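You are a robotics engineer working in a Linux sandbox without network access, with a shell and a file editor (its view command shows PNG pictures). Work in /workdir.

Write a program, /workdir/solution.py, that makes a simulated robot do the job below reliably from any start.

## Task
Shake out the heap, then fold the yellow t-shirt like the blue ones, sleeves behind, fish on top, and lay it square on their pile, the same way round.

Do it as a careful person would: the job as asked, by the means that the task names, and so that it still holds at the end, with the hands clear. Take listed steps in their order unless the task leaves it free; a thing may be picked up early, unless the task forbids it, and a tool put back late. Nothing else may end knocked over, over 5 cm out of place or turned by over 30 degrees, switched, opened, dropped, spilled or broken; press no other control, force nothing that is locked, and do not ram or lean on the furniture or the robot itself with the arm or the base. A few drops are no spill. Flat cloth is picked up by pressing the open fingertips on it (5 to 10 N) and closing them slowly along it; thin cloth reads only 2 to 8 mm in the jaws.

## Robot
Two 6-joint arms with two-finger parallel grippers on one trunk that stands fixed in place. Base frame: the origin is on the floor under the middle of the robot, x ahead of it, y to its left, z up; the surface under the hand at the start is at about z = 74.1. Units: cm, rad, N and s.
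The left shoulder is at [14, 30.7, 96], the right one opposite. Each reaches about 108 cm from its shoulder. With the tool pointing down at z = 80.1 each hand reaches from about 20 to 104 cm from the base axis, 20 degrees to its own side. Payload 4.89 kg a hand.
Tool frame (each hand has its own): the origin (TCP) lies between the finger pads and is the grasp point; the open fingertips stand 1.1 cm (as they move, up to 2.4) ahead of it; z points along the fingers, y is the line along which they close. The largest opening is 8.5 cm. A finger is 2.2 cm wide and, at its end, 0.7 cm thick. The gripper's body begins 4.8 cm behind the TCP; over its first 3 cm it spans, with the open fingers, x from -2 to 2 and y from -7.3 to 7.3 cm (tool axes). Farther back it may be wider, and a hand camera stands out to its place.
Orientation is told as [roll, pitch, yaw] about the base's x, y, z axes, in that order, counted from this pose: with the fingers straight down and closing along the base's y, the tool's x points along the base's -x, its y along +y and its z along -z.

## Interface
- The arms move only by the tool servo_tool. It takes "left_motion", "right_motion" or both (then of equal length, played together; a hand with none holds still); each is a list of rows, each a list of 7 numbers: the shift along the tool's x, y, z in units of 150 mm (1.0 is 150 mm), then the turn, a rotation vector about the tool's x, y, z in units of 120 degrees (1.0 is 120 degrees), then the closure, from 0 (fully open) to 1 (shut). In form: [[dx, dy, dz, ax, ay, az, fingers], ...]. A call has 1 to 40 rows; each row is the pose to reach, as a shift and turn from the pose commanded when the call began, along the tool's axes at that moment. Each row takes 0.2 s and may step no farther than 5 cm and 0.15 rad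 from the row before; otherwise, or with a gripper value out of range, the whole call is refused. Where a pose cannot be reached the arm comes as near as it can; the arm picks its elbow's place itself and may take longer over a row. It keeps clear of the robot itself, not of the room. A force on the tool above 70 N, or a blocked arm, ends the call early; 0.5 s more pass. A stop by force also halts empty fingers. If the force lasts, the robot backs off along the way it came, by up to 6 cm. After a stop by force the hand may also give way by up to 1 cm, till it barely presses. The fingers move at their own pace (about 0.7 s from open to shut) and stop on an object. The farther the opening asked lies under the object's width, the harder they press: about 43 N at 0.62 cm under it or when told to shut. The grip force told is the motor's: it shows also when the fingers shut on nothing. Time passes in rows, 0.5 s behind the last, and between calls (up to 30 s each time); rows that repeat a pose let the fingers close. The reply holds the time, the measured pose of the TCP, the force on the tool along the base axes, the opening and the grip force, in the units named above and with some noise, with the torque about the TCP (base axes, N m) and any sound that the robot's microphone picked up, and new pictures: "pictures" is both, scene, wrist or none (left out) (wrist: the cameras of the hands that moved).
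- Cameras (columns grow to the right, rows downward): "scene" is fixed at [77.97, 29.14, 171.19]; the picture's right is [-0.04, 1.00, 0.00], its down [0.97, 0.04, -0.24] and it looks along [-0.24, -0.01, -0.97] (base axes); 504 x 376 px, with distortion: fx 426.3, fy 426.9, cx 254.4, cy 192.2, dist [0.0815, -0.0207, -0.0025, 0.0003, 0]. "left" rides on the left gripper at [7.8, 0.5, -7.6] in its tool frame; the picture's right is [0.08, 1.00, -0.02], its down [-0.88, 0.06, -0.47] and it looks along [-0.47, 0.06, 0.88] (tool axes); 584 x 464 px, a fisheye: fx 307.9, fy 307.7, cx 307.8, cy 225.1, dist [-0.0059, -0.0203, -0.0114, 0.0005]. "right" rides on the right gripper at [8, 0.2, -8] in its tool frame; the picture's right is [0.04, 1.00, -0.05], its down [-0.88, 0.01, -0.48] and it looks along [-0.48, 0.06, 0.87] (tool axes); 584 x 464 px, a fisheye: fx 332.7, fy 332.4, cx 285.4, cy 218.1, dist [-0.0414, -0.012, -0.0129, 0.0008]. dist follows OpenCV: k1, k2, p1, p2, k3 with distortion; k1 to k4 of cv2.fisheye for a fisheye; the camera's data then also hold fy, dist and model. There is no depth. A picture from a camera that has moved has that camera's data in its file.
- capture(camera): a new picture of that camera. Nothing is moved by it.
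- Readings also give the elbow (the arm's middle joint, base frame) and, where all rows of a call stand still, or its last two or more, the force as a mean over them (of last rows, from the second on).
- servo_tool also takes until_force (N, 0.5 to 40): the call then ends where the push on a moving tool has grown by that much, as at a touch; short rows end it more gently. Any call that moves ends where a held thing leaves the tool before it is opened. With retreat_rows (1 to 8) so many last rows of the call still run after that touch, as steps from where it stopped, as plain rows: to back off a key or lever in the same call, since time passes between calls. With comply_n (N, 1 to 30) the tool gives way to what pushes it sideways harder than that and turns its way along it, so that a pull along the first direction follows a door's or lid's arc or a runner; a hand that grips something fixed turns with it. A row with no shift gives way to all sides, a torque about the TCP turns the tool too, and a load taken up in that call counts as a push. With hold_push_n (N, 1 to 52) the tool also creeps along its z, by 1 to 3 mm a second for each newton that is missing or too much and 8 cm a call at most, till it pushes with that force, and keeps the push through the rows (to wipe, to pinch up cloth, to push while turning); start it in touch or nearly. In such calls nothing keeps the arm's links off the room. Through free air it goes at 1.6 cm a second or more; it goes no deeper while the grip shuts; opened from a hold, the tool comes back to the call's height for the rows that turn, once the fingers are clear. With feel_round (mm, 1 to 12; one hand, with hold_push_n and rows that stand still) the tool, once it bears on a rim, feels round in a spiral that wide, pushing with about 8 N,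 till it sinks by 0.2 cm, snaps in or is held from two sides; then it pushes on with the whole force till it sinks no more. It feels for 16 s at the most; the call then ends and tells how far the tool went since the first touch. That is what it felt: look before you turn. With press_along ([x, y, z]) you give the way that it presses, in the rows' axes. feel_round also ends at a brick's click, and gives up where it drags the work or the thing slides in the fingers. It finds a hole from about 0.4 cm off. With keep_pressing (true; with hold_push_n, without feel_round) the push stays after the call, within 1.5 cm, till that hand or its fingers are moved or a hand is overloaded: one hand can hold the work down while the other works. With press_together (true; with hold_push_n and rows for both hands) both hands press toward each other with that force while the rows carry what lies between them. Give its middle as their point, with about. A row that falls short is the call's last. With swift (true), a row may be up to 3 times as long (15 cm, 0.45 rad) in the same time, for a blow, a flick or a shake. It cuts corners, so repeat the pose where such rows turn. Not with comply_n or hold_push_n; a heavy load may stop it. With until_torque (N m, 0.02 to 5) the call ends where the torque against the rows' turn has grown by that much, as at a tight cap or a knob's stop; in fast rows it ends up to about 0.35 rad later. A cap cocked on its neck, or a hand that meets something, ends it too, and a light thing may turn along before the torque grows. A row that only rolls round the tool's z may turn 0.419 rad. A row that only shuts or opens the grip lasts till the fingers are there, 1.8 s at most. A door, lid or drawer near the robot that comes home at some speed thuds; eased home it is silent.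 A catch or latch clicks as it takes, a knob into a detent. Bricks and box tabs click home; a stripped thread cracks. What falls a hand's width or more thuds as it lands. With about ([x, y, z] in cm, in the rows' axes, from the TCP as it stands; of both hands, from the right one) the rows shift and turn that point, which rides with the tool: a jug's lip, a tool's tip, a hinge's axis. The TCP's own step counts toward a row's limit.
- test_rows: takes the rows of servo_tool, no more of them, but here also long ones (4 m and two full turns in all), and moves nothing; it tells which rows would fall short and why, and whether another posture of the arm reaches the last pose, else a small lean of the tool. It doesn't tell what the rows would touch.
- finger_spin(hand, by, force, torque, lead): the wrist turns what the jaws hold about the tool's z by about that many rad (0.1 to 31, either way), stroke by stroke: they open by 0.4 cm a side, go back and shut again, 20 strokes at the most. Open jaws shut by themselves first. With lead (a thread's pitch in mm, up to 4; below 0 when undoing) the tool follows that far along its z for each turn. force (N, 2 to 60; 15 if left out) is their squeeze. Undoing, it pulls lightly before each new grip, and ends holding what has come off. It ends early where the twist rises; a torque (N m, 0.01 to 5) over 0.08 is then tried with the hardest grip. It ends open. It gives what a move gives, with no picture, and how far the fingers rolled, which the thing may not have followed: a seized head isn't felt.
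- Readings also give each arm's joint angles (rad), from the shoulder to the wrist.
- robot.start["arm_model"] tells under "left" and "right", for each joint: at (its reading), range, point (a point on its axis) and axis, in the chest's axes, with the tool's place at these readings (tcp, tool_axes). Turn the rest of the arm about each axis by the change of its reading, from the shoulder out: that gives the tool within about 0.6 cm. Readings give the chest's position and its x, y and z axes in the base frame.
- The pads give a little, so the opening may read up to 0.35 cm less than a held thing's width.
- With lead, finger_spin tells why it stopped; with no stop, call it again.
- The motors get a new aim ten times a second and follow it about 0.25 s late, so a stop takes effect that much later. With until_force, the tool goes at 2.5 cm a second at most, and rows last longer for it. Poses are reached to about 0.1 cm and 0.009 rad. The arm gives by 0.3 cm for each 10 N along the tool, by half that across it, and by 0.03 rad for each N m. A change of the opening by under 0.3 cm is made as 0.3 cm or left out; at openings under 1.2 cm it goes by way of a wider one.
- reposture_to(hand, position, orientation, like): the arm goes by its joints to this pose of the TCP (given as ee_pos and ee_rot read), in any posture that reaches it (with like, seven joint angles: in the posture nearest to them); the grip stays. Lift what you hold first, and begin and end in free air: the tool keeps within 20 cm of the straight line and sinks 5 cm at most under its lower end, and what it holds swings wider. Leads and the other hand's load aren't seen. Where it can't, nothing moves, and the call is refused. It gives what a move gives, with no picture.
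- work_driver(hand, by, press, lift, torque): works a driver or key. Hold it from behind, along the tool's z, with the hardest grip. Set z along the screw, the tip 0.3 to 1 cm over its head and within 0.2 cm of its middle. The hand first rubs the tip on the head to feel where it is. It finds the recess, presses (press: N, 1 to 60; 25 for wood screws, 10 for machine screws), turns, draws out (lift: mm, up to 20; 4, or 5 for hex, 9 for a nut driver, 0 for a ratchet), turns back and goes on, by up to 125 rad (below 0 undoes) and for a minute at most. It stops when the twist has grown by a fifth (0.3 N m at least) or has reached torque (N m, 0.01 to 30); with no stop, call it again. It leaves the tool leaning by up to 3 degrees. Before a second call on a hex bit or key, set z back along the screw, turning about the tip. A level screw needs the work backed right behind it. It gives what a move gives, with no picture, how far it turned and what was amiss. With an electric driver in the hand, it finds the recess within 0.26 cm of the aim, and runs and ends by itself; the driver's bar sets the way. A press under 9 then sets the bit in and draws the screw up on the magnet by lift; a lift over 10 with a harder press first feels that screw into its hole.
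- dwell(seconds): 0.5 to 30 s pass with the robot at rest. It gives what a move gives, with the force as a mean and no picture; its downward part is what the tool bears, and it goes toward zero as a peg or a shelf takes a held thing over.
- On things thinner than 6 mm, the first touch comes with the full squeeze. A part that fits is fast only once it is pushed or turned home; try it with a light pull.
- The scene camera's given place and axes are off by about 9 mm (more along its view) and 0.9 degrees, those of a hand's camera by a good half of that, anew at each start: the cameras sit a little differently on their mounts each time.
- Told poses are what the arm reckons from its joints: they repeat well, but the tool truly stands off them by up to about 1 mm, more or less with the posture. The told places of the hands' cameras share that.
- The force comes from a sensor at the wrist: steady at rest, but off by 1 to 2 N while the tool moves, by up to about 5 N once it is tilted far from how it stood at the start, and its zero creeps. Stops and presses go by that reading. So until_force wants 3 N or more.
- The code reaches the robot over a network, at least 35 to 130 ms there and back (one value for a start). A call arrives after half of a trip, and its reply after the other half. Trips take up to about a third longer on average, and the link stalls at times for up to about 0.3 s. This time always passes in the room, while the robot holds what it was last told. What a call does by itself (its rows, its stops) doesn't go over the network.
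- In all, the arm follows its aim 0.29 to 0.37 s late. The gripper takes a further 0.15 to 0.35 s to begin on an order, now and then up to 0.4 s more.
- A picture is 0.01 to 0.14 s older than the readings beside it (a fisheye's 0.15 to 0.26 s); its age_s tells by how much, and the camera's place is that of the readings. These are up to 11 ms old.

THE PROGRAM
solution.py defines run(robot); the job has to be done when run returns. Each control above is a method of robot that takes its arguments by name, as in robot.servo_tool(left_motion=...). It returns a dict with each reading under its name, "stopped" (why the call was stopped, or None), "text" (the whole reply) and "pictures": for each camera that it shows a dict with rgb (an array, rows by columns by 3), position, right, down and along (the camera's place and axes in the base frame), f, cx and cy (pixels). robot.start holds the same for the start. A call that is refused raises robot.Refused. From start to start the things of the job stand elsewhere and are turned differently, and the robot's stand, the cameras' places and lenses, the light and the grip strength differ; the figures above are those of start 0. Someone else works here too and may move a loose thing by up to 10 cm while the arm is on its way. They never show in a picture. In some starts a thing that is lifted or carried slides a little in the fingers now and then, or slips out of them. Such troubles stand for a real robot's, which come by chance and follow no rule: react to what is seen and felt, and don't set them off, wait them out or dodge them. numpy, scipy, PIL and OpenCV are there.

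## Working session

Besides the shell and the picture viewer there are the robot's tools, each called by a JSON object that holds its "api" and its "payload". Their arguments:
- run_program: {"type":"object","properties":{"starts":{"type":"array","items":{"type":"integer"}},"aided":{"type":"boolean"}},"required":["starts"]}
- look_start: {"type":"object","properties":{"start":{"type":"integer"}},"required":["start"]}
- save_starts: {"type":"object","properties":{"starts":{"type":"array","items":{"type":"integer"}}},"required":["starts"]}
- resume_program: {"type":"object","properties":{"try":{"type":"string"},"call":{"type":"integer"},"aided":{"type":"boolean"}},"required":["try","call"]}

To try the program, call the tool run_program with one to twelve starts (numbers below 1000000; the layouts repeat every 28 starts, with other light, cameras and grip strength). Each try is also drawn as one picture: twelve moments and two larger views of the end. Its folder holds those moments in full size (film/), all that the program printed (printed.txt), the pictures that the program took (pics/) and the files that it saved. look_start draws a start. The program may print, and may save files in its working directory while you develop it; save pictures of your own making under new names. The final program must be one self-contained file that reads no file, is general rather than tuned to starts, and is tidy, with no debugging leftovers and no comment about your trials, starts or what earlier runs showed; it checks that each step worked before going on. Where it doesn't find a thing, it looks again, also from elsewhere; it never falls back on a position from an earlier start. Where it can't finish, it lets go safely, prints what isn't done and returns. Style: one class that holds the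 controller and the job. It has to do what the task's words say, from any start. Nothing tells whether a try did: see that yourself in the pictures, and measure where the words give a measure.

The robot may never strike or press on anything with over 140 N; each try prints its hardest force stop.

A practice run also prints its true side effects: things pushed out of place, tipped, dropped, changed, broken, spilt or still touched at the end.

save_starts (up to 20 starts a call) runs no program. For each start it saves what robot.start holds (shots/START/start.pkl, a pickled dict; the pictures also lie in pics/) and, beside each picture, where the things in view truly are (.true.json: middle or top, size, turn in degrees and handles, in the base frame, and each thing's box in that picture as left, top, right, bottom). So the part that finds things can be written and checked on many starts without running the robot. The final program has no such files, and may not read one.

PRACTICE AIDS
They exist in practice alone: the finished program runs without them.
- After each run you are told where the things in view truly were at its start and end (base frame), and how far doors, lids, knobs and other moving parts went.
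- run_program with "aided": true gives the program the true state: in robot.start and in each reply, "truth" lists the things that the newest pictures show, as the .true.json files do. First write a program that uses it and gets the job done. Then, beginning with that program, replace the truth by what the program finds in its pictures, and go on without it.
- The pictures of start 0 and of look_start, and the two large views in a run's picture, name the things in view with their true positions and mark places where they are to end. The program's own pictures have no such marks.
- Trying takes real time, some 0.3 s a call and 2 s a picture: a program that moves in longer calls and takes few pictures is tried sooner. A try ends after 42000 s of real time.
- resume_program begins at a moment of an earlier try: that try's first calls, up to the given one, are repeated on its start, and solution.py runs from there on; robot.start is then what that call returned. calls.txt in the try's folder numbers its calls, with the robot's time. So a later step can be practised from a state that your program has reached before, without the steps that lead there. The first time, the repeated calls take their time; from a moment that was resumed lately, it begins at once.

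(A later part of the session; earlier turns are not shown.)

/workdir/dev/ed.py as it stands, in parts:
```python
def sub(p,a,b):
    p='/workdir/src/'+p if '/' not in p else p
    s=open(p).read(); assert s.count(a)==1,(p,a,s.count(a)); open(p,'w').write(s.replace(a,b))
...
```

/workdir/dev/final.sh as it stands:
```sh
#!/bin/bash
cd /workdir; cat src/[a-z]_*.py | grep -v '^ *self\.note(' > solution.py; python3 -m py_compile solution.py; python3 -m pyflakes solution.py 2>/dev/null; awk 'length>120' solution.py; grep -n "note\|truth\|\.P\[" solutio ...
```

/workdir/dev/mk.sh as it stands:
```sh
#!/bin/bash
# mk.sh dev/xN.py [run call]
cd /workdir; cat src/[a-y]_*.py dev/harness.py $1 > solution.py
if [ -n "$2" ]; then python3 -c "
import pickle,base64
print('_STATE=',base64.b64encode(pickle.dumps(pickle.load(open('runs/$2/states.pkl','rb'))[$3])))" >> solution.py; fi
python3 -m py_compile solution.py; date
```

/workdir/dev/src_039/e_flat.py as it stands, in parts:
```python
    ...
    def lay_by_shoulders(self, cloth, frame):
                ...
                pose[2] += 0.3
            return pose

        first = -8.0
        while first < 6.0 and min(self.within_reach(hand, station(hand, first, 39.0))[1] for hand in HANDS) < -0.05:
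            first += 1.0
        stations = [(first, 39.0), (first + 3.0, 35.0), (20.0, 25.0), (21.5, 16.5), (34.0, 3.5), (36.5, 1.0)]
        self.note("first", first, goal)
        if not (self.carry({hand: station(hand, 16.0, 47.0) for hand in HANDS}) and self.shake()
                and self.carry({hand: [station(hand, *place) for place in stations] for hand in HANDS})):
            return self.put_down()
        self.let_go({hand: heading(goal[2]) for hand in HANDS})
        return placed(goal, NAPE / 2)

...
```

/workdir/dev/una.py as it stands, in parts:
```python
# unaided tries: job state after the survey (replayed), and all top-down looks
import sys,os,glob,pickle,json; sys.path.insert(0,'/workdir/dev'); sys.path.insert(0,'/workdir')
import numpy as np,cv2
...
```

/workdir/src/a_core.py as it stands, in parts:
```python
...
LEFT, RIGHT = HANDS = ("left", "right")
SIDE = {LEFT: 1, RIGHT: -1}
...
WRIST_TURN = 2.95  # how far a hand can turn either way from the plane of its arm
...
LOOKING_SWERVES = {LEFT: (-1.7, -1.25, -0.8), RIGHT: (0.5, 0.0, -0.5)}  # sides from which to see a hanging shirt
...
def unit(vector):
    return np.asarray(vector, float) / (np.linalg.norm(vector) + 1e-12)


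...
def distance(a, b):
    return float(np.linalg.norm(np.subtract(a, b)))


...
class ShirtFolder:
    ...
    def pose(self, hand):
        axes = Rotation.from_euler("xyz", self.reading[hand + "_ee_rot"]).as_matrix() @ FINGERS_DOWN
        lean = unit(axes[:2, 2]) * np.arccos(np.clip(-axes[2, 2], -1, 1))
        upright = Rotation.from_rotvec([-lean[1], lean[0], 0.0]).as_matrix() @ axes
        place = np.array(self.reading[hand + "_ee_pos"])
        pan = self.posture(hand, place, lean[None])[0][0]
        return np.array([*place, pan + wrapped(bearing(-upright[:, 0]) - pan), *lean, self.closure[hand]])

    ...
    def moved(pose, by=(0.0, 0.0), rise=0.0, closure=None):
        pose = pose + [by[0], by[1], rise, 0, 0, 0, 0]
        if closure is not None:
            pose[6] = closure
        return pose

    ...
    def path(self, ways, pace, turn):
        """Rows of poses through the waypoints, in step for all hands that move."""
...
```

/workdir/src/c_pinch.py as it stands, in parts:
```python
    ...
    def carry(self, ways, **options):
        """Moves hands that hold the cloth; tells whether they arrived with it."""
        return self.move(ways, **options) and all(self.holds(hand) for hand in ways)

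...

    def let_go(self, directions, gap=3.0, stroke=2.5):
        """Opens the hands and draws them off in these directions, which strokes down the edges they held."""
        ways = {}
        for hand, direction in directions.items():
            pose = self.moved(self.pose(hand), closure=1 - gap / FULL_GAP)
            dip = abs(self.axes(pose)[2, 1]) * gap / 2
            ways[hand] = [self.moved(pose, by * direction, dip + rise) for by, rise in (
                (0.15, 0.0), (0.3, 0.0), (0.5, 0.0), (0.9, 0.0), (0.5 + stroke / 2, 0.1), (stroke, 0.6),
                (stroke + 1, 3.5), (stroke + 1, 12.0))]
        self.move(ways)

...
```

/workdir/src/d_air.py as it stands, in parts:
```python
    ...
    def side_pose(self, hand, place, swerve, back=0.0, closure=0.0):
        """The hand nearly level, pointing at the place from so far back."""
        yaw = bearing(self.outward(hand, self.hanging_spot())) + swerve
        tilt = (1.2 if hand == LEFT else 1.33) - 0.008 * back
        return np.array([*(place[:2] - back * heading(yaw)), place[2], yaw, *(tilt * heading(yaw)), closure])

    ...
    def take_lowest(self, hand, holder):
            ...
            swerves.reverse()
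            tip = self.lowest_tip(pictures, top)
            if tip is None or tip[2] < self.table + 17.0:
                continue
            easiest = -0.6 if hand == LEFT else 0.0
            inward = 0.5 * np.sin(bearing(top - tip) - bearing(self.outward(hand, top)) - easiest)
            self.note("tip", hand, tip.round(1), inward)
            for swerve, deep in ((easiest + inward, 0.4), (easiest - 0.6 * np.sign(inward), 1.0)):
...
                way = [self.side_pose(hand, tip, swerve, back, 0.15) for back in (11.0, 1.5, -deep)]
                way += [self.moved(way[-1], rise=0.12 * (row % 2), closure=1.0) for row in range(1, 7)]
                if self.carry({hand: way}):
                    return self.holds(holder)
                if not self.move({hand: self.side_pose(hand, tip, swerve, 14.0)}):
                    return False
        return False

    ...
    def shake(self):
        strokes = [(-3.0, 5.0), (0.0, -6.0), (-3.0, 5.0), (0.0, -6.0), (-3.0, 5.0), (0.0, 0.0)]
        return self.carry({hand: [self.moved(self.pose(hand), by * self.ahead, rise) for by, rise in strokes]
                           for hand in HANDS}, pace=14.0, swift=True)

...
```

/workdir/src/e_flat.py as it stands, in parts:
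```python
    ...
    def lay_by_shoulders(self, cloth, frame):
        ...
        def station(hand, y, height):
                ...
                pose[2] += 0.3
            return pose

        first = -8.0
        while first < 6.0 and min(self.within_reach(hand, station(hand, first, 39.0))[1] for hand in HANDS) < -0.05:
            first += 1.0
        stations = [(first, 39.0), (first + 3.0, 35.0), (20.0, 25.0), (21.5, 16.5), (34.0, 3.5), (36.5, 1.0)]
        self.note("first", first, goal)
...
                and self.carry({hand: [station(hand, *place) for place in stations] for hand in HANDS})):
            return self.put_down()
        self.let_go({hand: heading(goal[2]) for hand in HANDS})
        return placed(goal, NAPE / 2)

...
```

```bash
cd /workdir; cat > /tmp/e.py <<'EOF'
import sys; sys.path.insert(0,'/workdir/dev')
from ed import *
sub('a_core.py',"WRIST_ROOM = 27.0  # a wrist that keeps so far from the other arm's foot is","WRIST_ROOM = 28.0  # a wrist that keeps so far from an arm's foot is")
sub('d_air.py','''                way = [self.side_pose(hand, tip, swerve, back, 0.15)''','''                while distance(self.side_pose(hand, tip, swerve, 36.0)[:2], self.base[hand][:2]) < WRIST_ROOM:
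                    swerve -= 0.05 * SIDE[hand]
                way = [self.side_pose(hand, tip, swerve, back, 0.15)''')
sub('e_flat.py','''        if not (self.carry({hand: station(hand, 16.0, 47.0) for hand in HANDS}) and self.shake()''','''        if not (self.carry_round({hand: station(hand, 16.0, 47.0) for hand in HANDS}) and self.shake()''')
sub('c_pinch.py','''    def let_go(''','''    def carry_round(self, goals):
        """Carries the cloth to these poses of both hands, which keep apart as they turn about each other."""
        midway = {hand: (self.pose(hand) + goals[hand]) / 2 for hand in HANDS}
        apart = (midway[LEFT] - midway[RIGHT])[:2]
        lacking = max(0.0, distance(self.pose(LEFT)[:2], self.pose(RIGHT)[:2]) - np.linalg.norm(apart))
        return self.carry({hand: [self.moved(midway[hand], side * lacking / 2 * unit(apart)), goals[hand]]
                           for hand, side in SIDE.items()})

    def let_go(''')
EOF
python3 /tmp/e.py; dev/final.sh; export OMP_NUM_THREADS=1 OPENBLAS_NUM_THREADS=1
(timeout 570 python3 dev/t29.py runs/038_start139 runs/038_start137 runs/038_start127 > /tmp/a.txt 2>&1 & (python3 dev/t29.py runs/040_start167 runs/040_start132 runs/040_start129) > /tmp/b.txt 2>&1; wait); cat /tmp/a.txt /tmp/b.txt | sed 's/, let_go:s: 4..//g; s/[0-9]*(+[0-9]*) {[a-z_]*:s: [4-6]..} //g' | cut -c1-1500
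```

```text
1231 solution.py
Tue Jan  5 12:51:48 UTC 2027
038_start139 27 162S236(+8) {pinch:s: 3.9} 280S481S(+13) {pinch:s: 5.3, drape:s: 3.9} 694S760(+5) {pinch:s: 3.7} 765(+3) {pinch:s: 3.8} 768(+16) {pinch:s: 3.7} 784(+8) {pinch:s: 2.6} 820S(+13) {pinch:s: 5.9, drape:s: 3.9} 1035(+8) {pinch:s: 3.8} 1059(+8) {pinch:s: 3.1} 1067(+5) {pinch:s: 3.0} 1072(+16) {pinch:s: 3.3} 1088(+8) {pinch:s: 3.9} 1124S(+16) {pinch:s: 5.4, drape:s: 4.2}
038_start137 25 295(+8) {pinch:n: 1.1, carry_:n: -0.0}
038_start127 15 
040_start167 27 80(+8) {shake:s: 4.5, let_go:s: 3.1} 88(+8) {pinch:s: 3.9, let_go:s: 3.3} 96(+6) {pinch:s: 4.2, let_go:s: 3.2} 124S(+9) {pinch:s: 5.7, drape:s: 4.2} 181(+8) {let_go:s: 3.1} 189(+6) {pinch:s: 4.3, let_go:s: 3.2} 217S(+9) {pinch:s: 5.1, drape:s: 4.3} 518(+8) {let_go:s: 3.1} 526(+6) {pinch:s: 4.4, let_go:s: 3.3} 554S(+9) {pinch:s: 5.1, drape:s: 4.3} 595(+8) {pinch:s: 4.2, let_go:s: 3.1} 687(+8) {pinch:s: 2.7, let_go:s: 3.1} 695(+6) {pinch:s: 3.7, let_go:s: 3.1} 723S(+16) {pinch:s: 5.8, drape:s: 3.7}
040_start132 20 88(+8) {pinch:s: 4.0, let_go:s: 5.4} 184S290S345(+8) {pinch:s: 3.5, let_go:s: 5.4} 381S745S(+13) {drape:s: 4.5}
040_start129 17 
```

```bash
cd /workdir; export OMP_NUM_THREADS=1 OPENBLAS_NUM_THREADS=1; dev/mk.sh dev/x3.py >/dev/null; (python3 dev/t20.py > /tmp/a.txt 2>&1 & python3 dev/t10.py > /tmp/b.txt 2>&1; wait); grep -v "\[\]$" /tmp/a.txt | cut -c1-250; wc -l < /tmp/a.txt; grep -v "^ *\[\[(" /tmp/b.txt | grep -v "^[0-9]" | sort | uniq -c | cut -c1-300; dev/final.sh; cp solution.py dev/solution_041.py; rm -rf dev/src_041; cp -r src dev/src_041; diff dev/solution_039.py solution.py
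```

```text
28
      1      [[-8.0], True] [('<module>', {'left jump': 0.46})]
      1      [[-8.0], True] [('over_pile<drape', {'near': 1.3})]
      1      [[-8.0], True] [('over_pile<drape', {'near': 1.5})]
      1      [[-8.0], True] [('pinch<lay_by_shoulders', {'shoulder': 5.1}), ('pinch<lay_by_shoulders', {'shoulder': 5.4}), ('let_go<lay_by_shoulders', {'shoulder': 5.0}), ('drape<<module>', {'shoulder': 4.2})]
      1      [[-8.0], True] [('release_collar<drape', {'near': 1.9})]
     23      [[-8.0], True] []
1231 solution.py
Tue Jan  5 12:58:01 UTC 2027
18a19
> WRIST_ROOM = 28.0  # a wrist that keeps so far from an arm's foot is clear of that arm's shoulder
146c147
<         """With the TCP at this place, for each lean: the arm's bearing, and how much farther it could stretch."""
---
>         """With the TCP at this place, for each lean: the arm's bearing, its reach to spare, and its wrist's spot."""
156c157,158
<         return pan, 80.8 - np.linalg.norm(wrist - link + offset * normal, axis=1)
---
>         spare = 80.8 - np.linalg.norm(wrist - link + offset * normal, axis=1)
>         return pan, spare, (self.base[hand] + wrist - link)[:, :2]
159,161c161,166
<         """The pose leaned outward and turned back just enough to be reached, and the reach that is then to spare."""
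<         leans = pose[4:6] + np.arange(0, most + 0.004, 0.008)[:, None] * (1.3 * self.outward(hand, pose) - pose[4:6])
<         pans, spare = self.posture(hand, pose[:3], leans)
---
>         """The pose leaned and turned just enough to be reached past the other arm, and the reach then to spare."""
>         outward, other = self.outward(hand, pose), self.base[RIGHT if hand == LEFT else LEFT]
>         leans = pose[4:6] + np.arange(0, most + 0.004, 0.008)[:, None] * (1.3 * outward - pose[4:6])
>         room = np.linalg.norm(self.posture(hand, pose[:3], leans)[2] - other[:2], axis=1, keepdims=True)
>         leans -= 0.05 * np.maximum(WRIST_ROOM - room, 0.0) * SIDE[hand] * left_of(outward)
>         pans, spare, _ = self.posture(hand, pose[:3], leans)
578c583
<         return spare > 0.3 and nearest[3] == pose[3] and self.is_clear(pose)
---
>         return spare > 0.3 and np.allclose(nearest, pose) and self.is_clear(pose)
624a630,637
>     def carry_round(self, goals):
>         """Carries the cloth to these poses of both hands, which keep apart as they turn about each other."""
>         midway = {hand: (self.pose(hand) + goals[hand]) / 2 for hand in HANDS}
>         apart = (midway[LEFT] - midway[RIGHT])[:2]
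>         lacking = max(0.0, distance(self.pose(LEFT)[:2], self.pose(RIGHT)[:2]) - np.linalg.norm(apart))
>         return self.carry({hand: [self.moved(midway[hand], side * lacking / 2 * unit(apart)), goals[hand]]
>                            for hand, side in SIDE.items()})
> 
737a751,752
>                 while distance(self.side_pose(hand, tip, swerve, 36.0)[:2], self.base[hand][:2]) < WRIST_ROOM:
>                     swerve -= 0.05 * SIDE[hand]
916c931
<         if not (self.carry({hand: station(hand, 16.0, 47.0) for hand in HANDS}) and self.shake()
---
>         if not (self.carry_round({hand: station(hand, 16.0, 47.0) for hand in HANDS}) and self.shake()
```

{"api": "run_program", "payload": {"starts": [117,128,134,135,138,154,155,160,165,195,223,251]}}

```text
start 117: the program ran to its end; ended at 361 s after 159 calls; force stops 0; side effects: none; picture: runs/042_start117/film.png
truly, at the start (base frame, cm): yellow t-shirt middle [64.8, 42.2, 77.1], its own corners (two of the hem, then the upper outer ends) [[65.0, 46.1, 73.9], [67.1, 40.7, 73.9], [67.4, 32.7, 73.8], [58.7, 45.1, 73.8]], the middle of its top edge [65.4, 38.6, 79.1], 18% lying open; folded blue t-shirt middle [60.8, 12.6, 76.9], turned -75.0 degrees; folded blue t-shirt middle [61.8, 13.7, 74.7], turned -78.0 degrees
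truly, at the end (base frame, cm): yellow t-shirt middle [60.2, 12.4, 79.3], its own corners (two of the hem, then the upper outer ends) [[67.5, 15.3, 78.1], [68.4, 10.6, 79.1], [61.9, 17.4, 79.4], [63.3, 10.0, 78.9]], the middle of its top edge [71.6, 14.8, 78.1], 27% lying open; folded blue t-shirt middle [60.8, 12.6, 76.9], turned -75.0 degrees; folded blue t-shirt middle [61.8, 13.7, 74.7], turned -78.0 degrees
truly, parts that move: second window handle turns from 0 (shut) to 90 (open) degrees: 0 at the start, 0 to 0 on the way, 0 at the end
The yellow t-shirt lies folded on the pile.

start 128: the program ran to its end; ended at 646 s after 298 calls; force stops 0; side effects: none; picture: runs/042_start128/film.png
truly, at the start (base frame, cm): yellow t-shirt middle [73.2, 24.4, 77.6], its own corners (two of the hem, then the upper outer ends) [[72.5, 16.8, 74.9], [72.3, 24.2, 74.9], [69.4, 31.6, 74.9], [79.0, 22.4, 74.9]], the middle of its top edge [74.0, 32.9, 76.8], 21% lying open; folded blue t-shirt middle [71.7, -8.8, 77.9], turned -112.0 degrees; folded blue t-shirt middle [72.7, -9.1, 75.8], turned -114.0 degrees
truly, at the end (base frame, cm): yellow t-shirt middle [71.3, -8.6, 80.1], its own corners (two of the hem, then the upper outer ends) [[77.5, -8.7, 79.1], [76.8, -13.7, 79.3], [77.5, -6.6, 81.2], [72.5, -11.4, 79.7]], the middle of its top edge [82.6, -13.1, 78.8], 29% lying open; folded blue t-shirt middle [71.7, -8.8, 77.9], turned -112.0 degrees; folded blue t-shirt middle [72.7, -9.1, 75.8], turned -114.0 degrees
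The yellow t-shirt lies folded on the pile.

start 134: the program ran to its end; ended at 313 s after 157 calls; force stops 0; side effects: none; picture: runs/042_start134/film.png
truly, at the start (base frame, cm): yellow t-shirt middle [75.4, 11.9, 78.0], its own corners (two of the hem, then the upper outer ends) [[76.0, 19.9, 75.1], [73.9, 13.9, 75.1], [70.3, 6.3, 75.0], [71.3, 18.7, 76.7]], the middle of its top edge [74.8, 5.8, 76.7], 18% lying open; folded blue t-shirt middle [65.3, -12.3, 78.1], turned -108.0 degrees; folded blue t-shirt middle [66.3, -12.6, 75.9], turned -111.0 degrees; sewing basket middle [92.7, -26.0, 78.4], turned 88.0 degrees
truly, at the end (base frame, cm): yellow t-shirt middle [64.8, -11.9, 80.4], its own corners (two of the hem, then the upper outer ends) [[71.8, -16.2, 79.3], [71.3, -16.8, 80.2], [69.5, -7.2, 81.3], [66.3, -16.8, 80.1]], the middle of its top edge [75.5, -15.9, 79.4], 25% lying open; folded blue t-shirt middle [65.3, -12.3, 78.1], turned -108.0 degrees; folded blue t-shirt middle [66.3, -12.6, 75.9], turned -111.0 degrees
The yellow t-shirt lies folded on the pile.

start 135: the program ran to its end; ended at 914 s after 432 calls; force stops 0; side effects: none; picture: runs/042_start135/film.png
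truly, at the start (base frame, cm): yellow t-shirt middle [71.5, 36.1, 78.1], its own corners (two of the hem, then the upper outer ends) [[72.2, 40.0, 74.8], [73.6, 34.3, 74.9], [72.9, 26.3, 74.8], [65.8, 39.8, 74.8]], the middle of its top edge [71.6, 32.4, 80.0], 18% lying open; folded blue t-shirt middle [69.5, -5.1, 77.8], turned -87.0 degrees; folded blue t-shirt middle [70.5, -4.7, 75.7], turned -90.0 degrees
truly, at the end (base frame, cm): yellow t-shirt middle [69.5, -4.7, 80.2], its own corners (two of the hem, then the upper outer ends) [[78.8, -5.1, 79.0], [77.5, -6.5, 79.2], [73.1, -0.9, 81.0], [71.3, -6.8, 79.6]], the middle of its top edge [80.5, -4.3, 79.0], 26% lying open; folded blue t-shirt middle [69.5, -5.1, 77.8], turned -87.0 degrees; folded blue t-shirt middle [70.5, -4.7, 75.7], turned -90.0 degrees
truly, parts that move: second window handle turns from 0 (shut) to 90 (open) degrees: 0 at the start, 0 to 0 on the way, 0 at the end
A move was cut short: stopped in row 14 (right hand): the held thing left the tool; the commanded pose is now the measured one
A move was cut short: stopped in row 9 (left hand): the held thing left the tool; the commanded pose is now the measured one
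The yellow t-shirt lies folded on the pile.

start 138: the program ran to its end; ended at 352 s after 172 calls; force stops 0; side effects: none; picture: runs/042_start138/film.png
truly, at the start (base frame, cm): yellow t-shirt middle [73.5, 36.1, 78.1], its own corners (two of the hem, then the upper outer ends) [[68.5, 43.0, 74.8], [71.6, 35.6, 74.8], [80.9, 33.5, 74.9], [68.4, 35.3, 74.8]], the middle of its top edge [75.4, 27.9, 75.2], 19% lying open; folded blue t-shirt middle [65.6, 11.2, 77.8], turned -79.0 degrees; folded blue t-shirt middle [66.7, 12.3, 75.7], turned -82.0 degrees
truly, at the end (base frame, cm): yellow t-shirt middle [65.1, 10.7, 80.0], its own corners (two of the hem, then the upper outer ends) [[73.8, 13.2, 79.5], [74.4, 8.5, 79.4], [65.5, 14.8, 80.1], [67.8, 8.4, 79.5]], the middle of its top edge [76.2, 12.9, 79.0], 28% lying open; folded blue t-shirt middle [65.6, 11.2, 77.8], turned -79.0 degrees; folded blue t-shirt middle [66.7, 12.3, 75.7], turned -82.0 degrees
truly, parts that move: second window handle turns from 0 (shut) to 90 (open) degrees: 0 at the start, 0 to 0 on the way, 0 at the end
The yellow t-shirt lies folded on the pile.

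start 154: the program ran to its end; ended at 659 s after 312 calls; force stops 0; side effects: none; picture: runs/042_start154/film.png
truly, at the start (base frame, cm): yellow t-shirt middle [64.2, 46.2, 77.9], its own corners (two of the hem, then the upper outer ends) [[69.6, 52.2, 75.0], [63.8, 42.4, 76.2], [59.7, 49.9, 75.3], [62.5, 42.7, 75.3]], the middle of its top edge [55.3, 43.7, 75.0], 17% lying open; folded blue t-shirt middle [59.1, 7.5, 78.0], turned -92.0 degrees; folded blue t-shirt middle [60.1, 7.3, 75.8], turned -94.0 degrees
truly, at the end (base frame, cm): yellow t-shirt middle [58.7, 7.5, 80.2], its own corners (two of the hem, then the upper outer ends) [[66.8, 9.8, 79.7], [66.0, 4.6, 79.3], [62.1, 10.1, 80.3], [61.9, 2.7, 79.9]], the middle of its top edge [70.6, 7.0, 79.2], 29% lying open; folded blue t-shirt middle [59.1, 7.5, 78.0], turned -92.0 degrees; folded blue t-shirt middle [60.1, 7.3, 75.8], turned -94.0 degrees
truly, parts that move: second window handle turns from 0 (shut) to 90 (open) degrees: 0 at the start, 0 to 0 on the way, 0 at the end
The yellow t-shirt lies folded on the pile.

start 155: the program ran to its end; ended at 560 s after 254 calls; force stops 0; side effects: none; picture: runs/042_start155/film.png
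truly, at the start (base frame, cm): yellow t-shirt middle [64.0, 32.8, 76.9], its own corners (two of the hem, then the upper outer ends) [[63.9, 28.9, 73.6], [61.6, 34.2, 73.7], [61.1, 42.3, 73.6], [70.2, 30.1, 73.6]], the middle of its top edge [63.2, 36.5, 78.8], 18% lying open; folded blue t-shirt middle [60.6, -2.5, 76.6], turned -94.0 degrees; folded blue t-shirt middle [61.6, -2.4, 74.5], turned -97.0 degrees
truly, at the end (base frame, cm): yellow t-shirt middle [60.2, -2.4, 78.9], its own corners (two of the hem, then the upper outer ends) [[67.0, -2.3, 77.8], [67.9, -4.2, 78.2], [63.3, 0.4, 79.9], [62.4, 4.9, 78.2]], the middle of its top edge [71.8, -2.0, 77.8], 26% lying open; folded blue t-shirt middle [60.6, -2.5, 76.6], turned -94.0 degrees; folded blue t-shirt middle [61.6, -2.4, 74.5], turned -97.0 degrees
truly, parts that move: second window handle turns from 0 (shut) to 90 (open) degrees: 0 at the start, 0 to 0 on the way, 0 at the end
The yellow t-shirt lies folded on the pile.

start 160: the program ran to its end; ended at 1413 s after 636 calls; force stops 0; side effects: none; picture: runs/042_start160/film.png
truly, at the start (base frame, cm): yellow t-shirt middle [65.7, 43.0, 77.1], its own corners (two of the hem, then the upper outer ends) [[59.5, 43.0, 74.3], [64.9, 44.0, 75.9], [73.1, 37.4, 74.2], [60.4, 51.4, 74.7]], the middle of its top edge [76.6, 43.3, 74.3], 22% lying open; folded blue t-shirt middle [62.6, 12.9, 77.2], turned -109.0 degrees; folded blue t-shirt middle [63.5, 13.3, 75.1], turned -111.0 degrees
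truly, at the end (base frame, cm): yellow t-shirt middle [61.6, 12.7, 79.5], its own corners (two of the hem, then the upper outer ends) [[68.0, 12.1, 78.4], [64.1, 2.5, 78.3], [64.1, 14.5, 79.7], [63.3, 10.8, 78.9]], the middle of its top edge [73.0, 9.8, 79.0], 28% lying open; folded blue t-shirt middle [62.6, 12.9, 77.2], turned -109.0 degrees; folded blue t-shirt middle [63.5, 13.3, 75.1], turned -111.0 degrees
truly, parts that move: second window handle turns from 0 (shut) to 90 (open) degrees: 0 at the start, 0 to 0 on the way, 0 at the end
The yellow t-shirt lies folded on the pile.

start 165: the program ran to its end; ended at 411 s after 188 calls; force stops 0; side effects: none; picture: runs/042_start165/film.png
truly, at the start (base frame, cm): yellow t-shirt middle [70.0, 29.9, 78.7], its own corners (two of the hem, then the upper outer ends) [[72.7, 25.1, 75.0], [69.4, 28.8, 75.0], [73.7, 33.0, 75.0], [78.1, 27.2, 78.8]], the middle of its top edge [66.5, 35.4, 75.2], 18% lying open; folded blue t-shirt middle [66.1, -0.8, 78.0], turned -111.0 degrees; folded blue t-shirt middle [66.9, -0.4, 75.9], turned -114.0 degrees
truly, at the end (base frame, cm): yellow t-shirt middle [64.8, -0.3, 80.4], its own corners (two of the hem, then the upper outer ends) [[74.2, -0.1, 79.4], [68.5, -8.2, 79.1], [67.2, 1.6, 80.7], [65.4, -3.8, 80.6]], the middle of its top edge [74.7, -5.2, 79.2], 28% lying open; folded blue t-shirt middle [66.1, -0.8, 78.0], turned -111.0 degrees; folded blue t-shirt middle [66.9, -0.4, 75.9], turned -114.0 degrees
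truly, parts that move: second window handle turns from 0 (shut) to 90 (open) degrees: 0 at the start, 0 to 0 on the way, 0 at the end
The yellow t-shirt lies folded on the pile.

start 195: the program ran to its end; ended at 1496 s after 626 calls; force stops 0; side effects: none; picture: runs/042_start195/film.png
truly, at the start (base frame, cm): yellow t-shirt middle [58.8, 43.1, 77.9], its own corners (two of the hem, then the upper outer ends) [[52.5, 42.4, 74.8], [63.7, 44.1, 74.8], [67.1, 41.3, 74.8], [60.2, 46.1, 75.4]], the middle of its top edge [66.7, 46.0, 77.4], 17% lying open; folded blue t-shirt middle [58.9, 13.4, 77.8], turned -111.0 degrees; folded blue t-shirt middle [59.6, 13.8, 75.7], turned -113.0 degrees
truly, at the end (base frame, cm): yellow t-shirt middle [58.6, 14.1, 80.3], its own corners (two of the hem, then the upper outer ends) [[67.5, 12.8, 79.5], [66.2, 10.2, 79.2], [63.4, 16.9, 81.0], [60.2, 21.1, 80.3]], the middle of its top edge [69.7, 10.2, 79.1], 25% lying open; folded blue t-shirt middle [58.9, 13.4, 77.8], turned -111.0 degrees; folded blue t-shirt middle [59.6, 13.8, 75.7], turned -113.0 degrees
truly, parts that move: second window handle turns from 0 (shut) to 90 (open) degrees: 0 at the start, 0 to 0 on the way, 0 at the end
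The yellow t-shirt lies folded on the pile.

start 223: the program ran to its end; ended at 1017 s after 460 calls; force stops 0; side effects: none; picture: runs/042_start223/film.png
truly, at the start (base frame, cm): yellow t-shirt middle [58.8, 43.0, 77.9], its own corners (two of the hem, then the upper outer ends) [[52.5, 42.4, 74.8], [63.7, 44.1, 74.8], [67.1, 41.3, 74.8], [60.2, 46.1, 75.4]], the middle of its top edge [66.7, 46.0, 77.4], 17% lying open; folded blue t-shirt middle [58.9, 13.4, 77.8], turned -111.0 degrees; folded blue t-shirt middle [59.6, 13.8, 75.7], turned -113.0 degrees
truly, at the end (base frame, cm): yellow t-shirt middle [59.1, 13.2, 80.3], its own corners (two of the hem, then the upper outer ends) [[68.0, 10.7, 79.4], [65.9, 7.2, 79.0], [60.6, 14.9, 81.3], [60.6, 15.9, 79.7]], the middle of its top edge [69.0, 9.1, 79.0], 26% lying open; folded blue t-shirt middle [58.9, 13.4, 77.8], turned -111.0 degrees; folded blue t-shirt middle [59.6, 13.8, 75.7], turned -113.0 degrees
truly, parts that move: second window handle turns from 0 (shut) to 90 (open) degrees: 0 at the start, 0 to 0 on the way, 0 at the end
The yellow t-shirt lies folded on the pile.

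start 251: the program ran to its end; ended at 1221 s after 556 calls; force stops 0; side effects: none; picture: runs/042_start251/film.png
truly, at the start (base frame, cm): yellow t-shirt middle [58.8, 43.1, 77.9], its own corners (two of the hem, then the upper outer ends) [[52.5, 42.4, 74.8], [63.7, 44.1, 74.8], [67.1, 41.3, 74.8], [60.2, 46.1, 75.4]], the middle of its top edge [66.7, 46.0, 77.4], 17% lying open; folded blue t-shirt middle [58.9, 13.4, 77.8], turned -111.0 degrees; folded blue t-shirt middle [59.6, 13.8, 75.7], turned -113.0 degrees
truly, at the end (base frame, cm): yellow t-shirt middle [58.4, 13.3, 80.2], its own corners (two of the hem, then the upper outer ends) [[67.3, 11.9, 79.8], [65.5, 7.4, 79.2], [60.4, 15.9, 80.2], [60.4, 7.8, 80.4]], the middle of its top edge [69.1, 9.4, 79.0], 28% lying open; folded blue t-shirt middle [58.9, 13.4, 77.8], turned -111.0 degrees; folded blue t-shirt middle [59.6, 13.8, 75.7], turned -113.0 degrees
truly, parts that move: second window handle turns from 0 (shut) to 90 (open) degrees: 0 at the start, 0 to 0 on the way, 0 at the end
A move was cut short: stopped in row 15 (left hand): the held thing left the tool; the commanded pose is now the measured one
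A move was cut short: stopped in row 15 (left hand): the held thing left the tool; the commanded pose is now the measured one
The yellow t-shirt lies folded on the pile.
```

```bash
cd /workdir && cmp solution.py dev/solution_041.py && echo same && ls runs | grep '^042' && cat dev/ue.py
```

```text
same
042_start117
042_start128
042_start134
042_start135
042_start138
042_start154
042_start155
042_start160
042_start165
042_start195
042_start223
042_start251
# ue.py NNN [all]: final look of each unaided try (or all rejected folds)
from una import *
ims=[]
for d in sorted(glob.glob('/workdir/runs/'+sys.argv[1]+'*')):
    r=d.split('/')[-1]; f,j,cs=ends(r); n=len(f.calls)
    for c in (cs[:-1] if sys.argv[2:] else [n]):
        p=f.picture(c); pat=c+2 in f.pic and c+4 in f.pic and c+6 in f.pic and c+8 in f.pic
        print(r[9:],c,'t%d'%f.calls[c-1][0],'folds',len(cs),'patted'*pat,stacked(j,p)); ims.append(pileview(f,j,p,f'{r} c{c}',k=12))
tile('/workdir/v/a.png',ims,4)
```

{"api": "save_starts", "payload": {"starts": [117,128,134,135,138,154,155,160,165,195,223,251]}}

```text
shots/117: start.pkl, pics/000_scene.true.json, pics/000_right.true.json, pics/000_left.true.json
shots/128: start.pkl, pics/000_scene.true.json, pics/000_right.true.json, pics/000_left.true.json
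shots/134: start.pkl, pics/000_scene.true.json, pics/000_right.true.json, pics/000_left.true.json
shots/135: start.pkl, pics/000_scene.true.json, pics/000_right.true.json, pics/000_left.true.json
shots/138: start.pkl, pics/000_scene.true.json, pics/000_right.true.json, pics/000_left.true.json
shots/154: start.pkl, pics/000_scene.true.json, pics/000_right.true.json, pics/000_left.true.json
shots/155: start.pkl, pics/000_scene.true.json, pics/000_right.true.json, pics/000_left.true.json
shots/160: start.pkl, pics/000_scene.true.json, pics/000_right.true.json, pics/000_left.true.json
shots/165: start.pkl, pics/000_scene.true.json, pics/000_right.true.json, pics/000_left.true.json
shots/195: start.pkl, pics/000_scene.true.json, pics/000_right.true.json, pics/000_left.true.json
shots/223: start.pkl, pics/000_scene.true.json, pics/000_right.true.json, pics/000_left.true.json
shots/251: start.pkl, pics/000_scene.true.json, pics/000_right.true.json, pics/000_left.true.json
```

```bash
cd /workdir && time python3 dev/ue.py 042 && ls runs/042_start117
```

```text
117 159 t360 folds 1  over [[-0.0, 0.1], [-0.1, 0.3]] stick [[0.18, 0.38], [0.43, 0.64]] fill 0.931 fish 1.06 [1.1 0.6]
128 298 t646 folds 2  over [[-0.1, 0.2], [-0.1, 0.7]] stick [[0.2, 0.49], [0.32, 0.86]] fill 0.923 fish 0.73 [ 1.7 -0.9]
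134 157 t313 folds 1  over [[-0.5, -0.4], [-0.4, 0.4]] stick [[0.51, 0.16], [0.26, 1.04]] fill 0.909 fish 0.49 [ 1.1 -0.5]
135 432 t914 folds 2  over [[-0.5, -0.9], [0.1, 0.8]] stick [[0.32, 0.31], [0.34, 0.71]] fill 0.931 fish 0.79 [1.4 0.8]
138 172 t351 folds 1  over [[0.7, -0.2], [-0.1, 0.1]] stick [[0.43, 0.35], [0.28, 0.75]] fill 0.925 fish 0.83 [ 0.7 -0.3]
154 312 t658 folds 2  over [[0.2, -0.2], [-0.2, 1.0]] stick [[0.32, 0.23], [0.3, 1.08]] fill 0.928 fish 0.95 [2.  0.4]
155 254 t559 folds 2  over [[-0.2, -0.2], [-0.3, 0.8]] stick [[0.36, 0.32], [0.67, 0.89]] fill 0.902 fish 0.79 [1.6 1.1]
160 636 t1412 folds 5  over [[1.0, -0.3], [-0.6, 0.1]] stick [[0.53, 0.13], [0.4, 0.96]] fill 0.911 fish 0.68 [1.5 0.5]
165 188 t411 folds 1  over [[0.9, 0.3], [0.4, -0.9]] stick [[0.56, 0.28], [0.44, 0.8]] fill 0.913 fish 0.77 [0.3 0.1]
195 626 t1496 folds 3  over [[-0.8, -0.5], [-0.3, 1.3]] stick [[0.29, 0.15], [0.78, 1.17]] fill 0.892 fish 0.93 [1.7 0.3]
223 460 t1016 folds 3  over [[0.8, -1.4], [-0.1, 1.4]] stick [[0.84, 0.38], [0.63, 1.18]] fill 0.880 fish 0.99 [ 2.  -0.2]
251 556 t1221 folds 2  over [[0.8, -0.5], [0.0, 1.1]] stick [[0.38, 0.19], [0.4, 1.12]] fill 0.916 fish 0.83 [ 1.4 -0.2]
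calls.txt
film
film.png
pics
printed.txt
solution.py
survey.pkl
real	0m15.076s
user	0m13.697s
sys	0m0.943s
```

View /workdir/v/a.png

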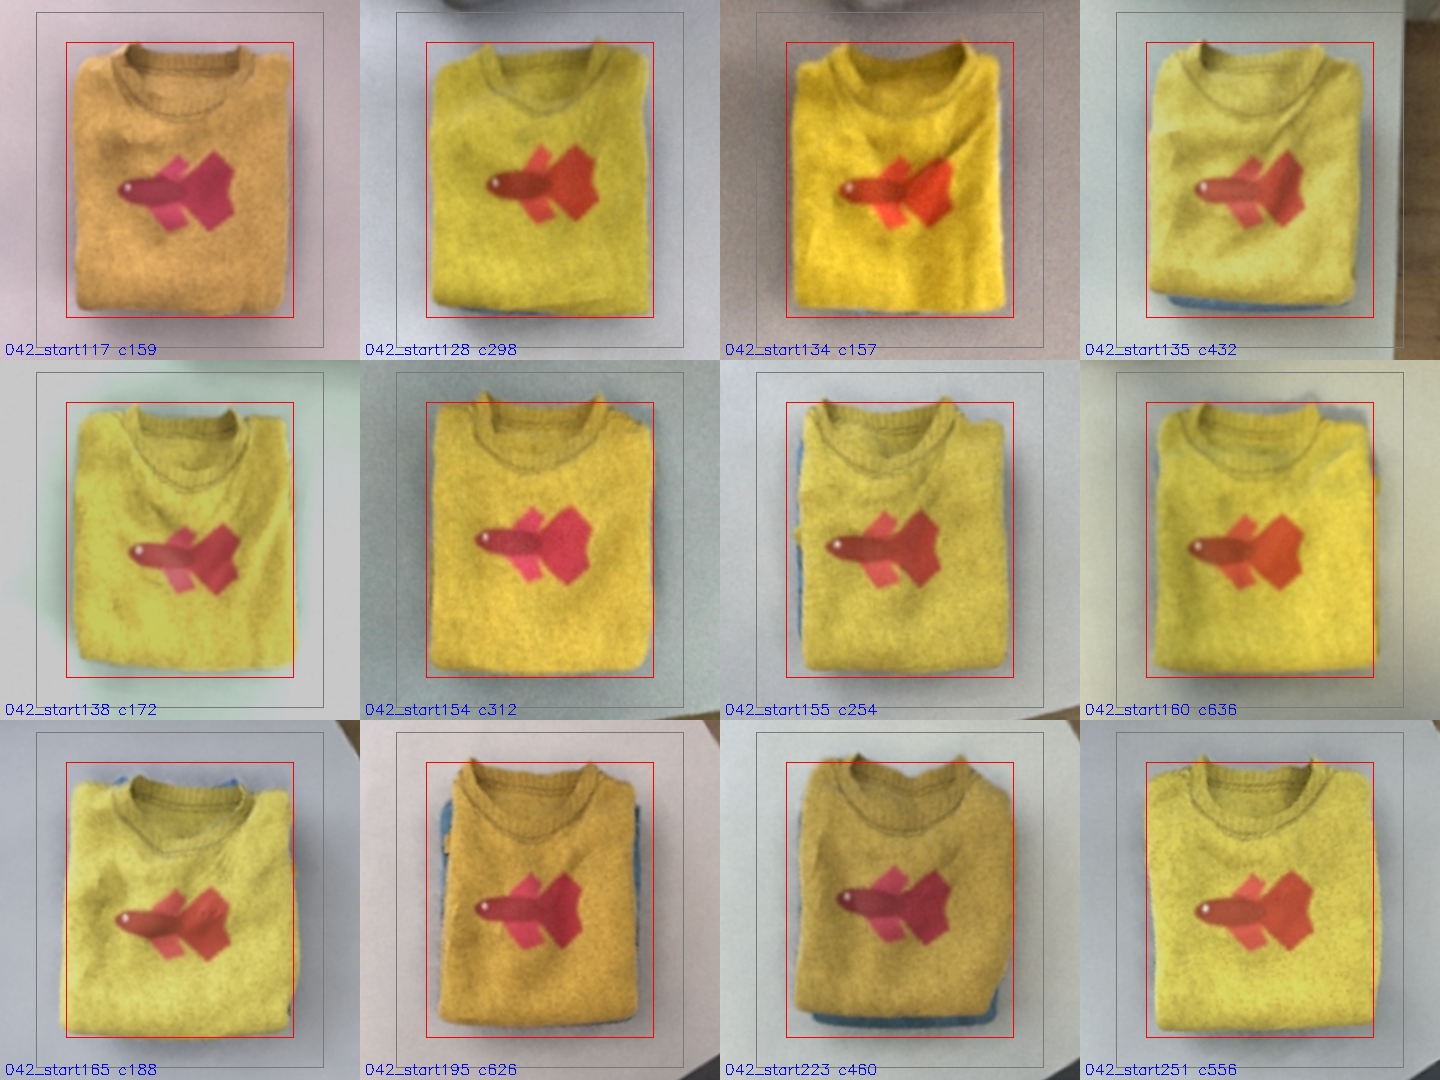

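```bash
cd /workdir && grep -n "survey.pkl" -r dev/*.py solution.py | head; echo ---; grep -nE "open\(|pickle|imwrite|imread|\.save\(|np\.load|truth|^import|^from|^class |^def " solution.py; echo ---; python3 -m py_compile solution.py && echo compiles; for d in runs/042_*; do cmp -s $d/solution.py solution.py && s=same || s=DIFF; echo "== $d $s"; cat $d/printed.txt | cut -c1-160 | sort | uniq -c; done
```

```text
dev/una.py:31:    f=Fake(r); j=S.ShirtFolder(f); j.note=lambda *a:None; k=f.r+'/survey.pkl'
---
7:import cv2
8:import numpy as np
9:from scipy import ndimage, optimize
10:from scipy.spatial import cKDTree
11:from scipy.spatial.transform import Rotation
37:def unit(vector):
41:def heading(angle):
45:def bearing(vector):
49:def left_of(vector):
53:def wrapped(angle, period=2 * np.pi):
57:def distance(a, b):
61:def resampled(line, step):
66:def both_sides(half):
70:def placed(frame, points):
76:def unplaced(frame, spots):
81:class ShirtFolder:
1230:def run(robot):
---
compiles
== runs/042_start117 same
      1 The yellow t-shirt lies folded on the pile.
== runs/042_start128 same
      1 The yellow t-shirt lies folded on the pile.
== runs/042_start134 same
      1 The yellow t-shirt lies folded on the pile.
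== runs/042_start135 same
      1 A move was cut short: stopped in row 14 (right hand): the held thing left the tool; the commanded pose is now the measured one
      1 A move was cut short: stopped in row 9 (left hand): the held thing left the tool; the commanded pose is now the measured one
      1 The yellow t-shirt lies folded on the pile.
== runs/042_start138 same
      1 The yellow t-shirt lies folded on the pile.
== runs/042_start154 same
      1 The yellow t-shirt lies folded on the pile.
== runs/042_start155 same
      1 The yellow t-shirt lies folded on the pile.
== runs/042_start160 same
      1 The yellow t-shirt lies folded on the pile.
== runs/042_start165 same
      1 The yellow t-shirt lies folded on the pile.
== runs/042_start195 same
      1 The yellow t-shirt lies folded on the pile.
== runs/042_start223 same
      1 The yellow t-shirt lies folded on the pile.
== runs/042_start251 same
      2 A move was cut short: stopped in row 15 (left hand): the held thing left the tool; the commanded pose is now the measured one
      1 The yellow t-shirt lies folded on the pile.
```

View /workdir/runs/042_start223/film.png

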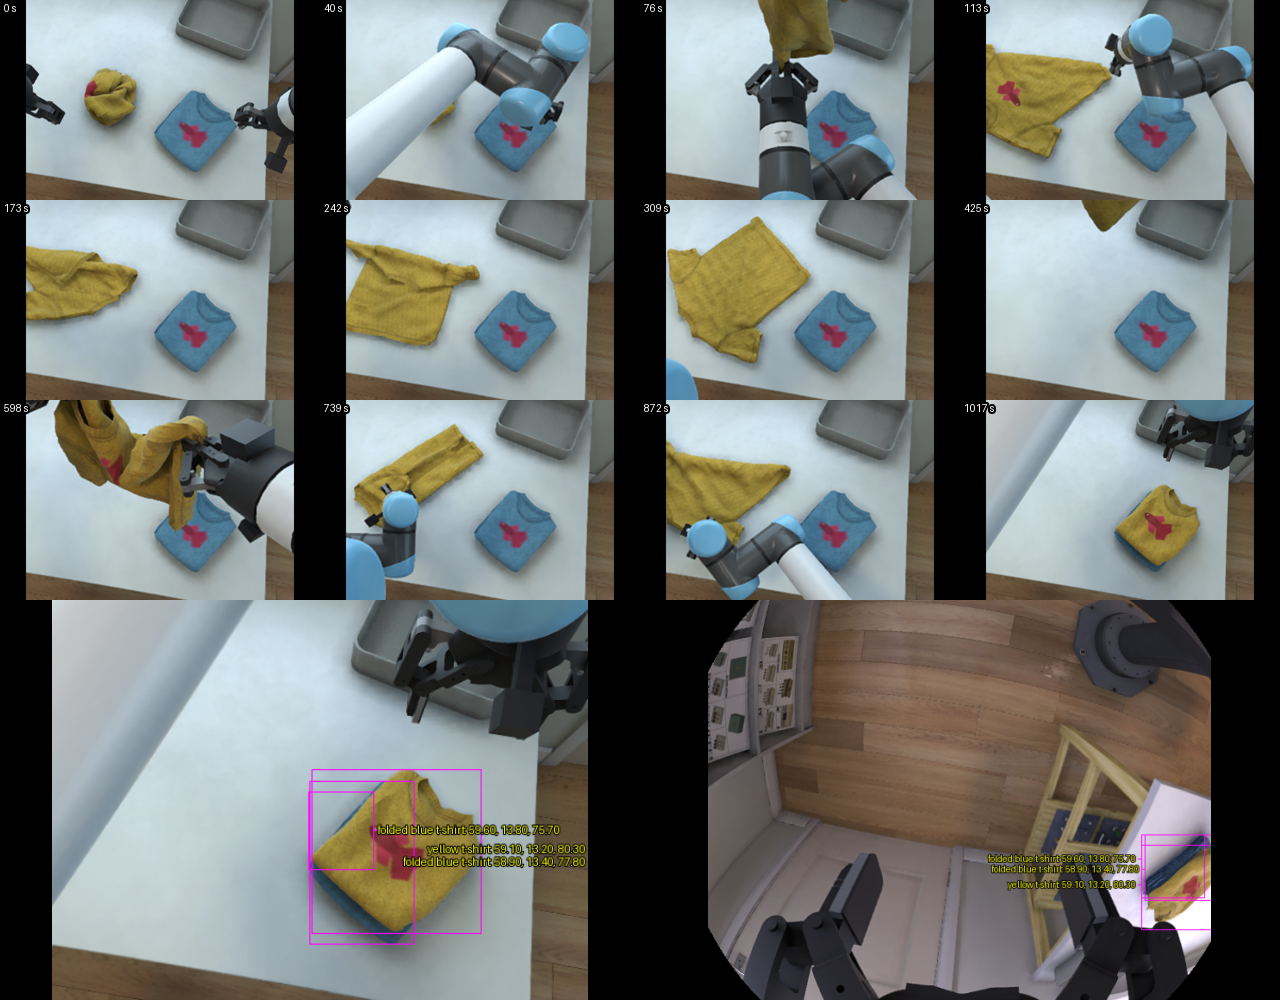

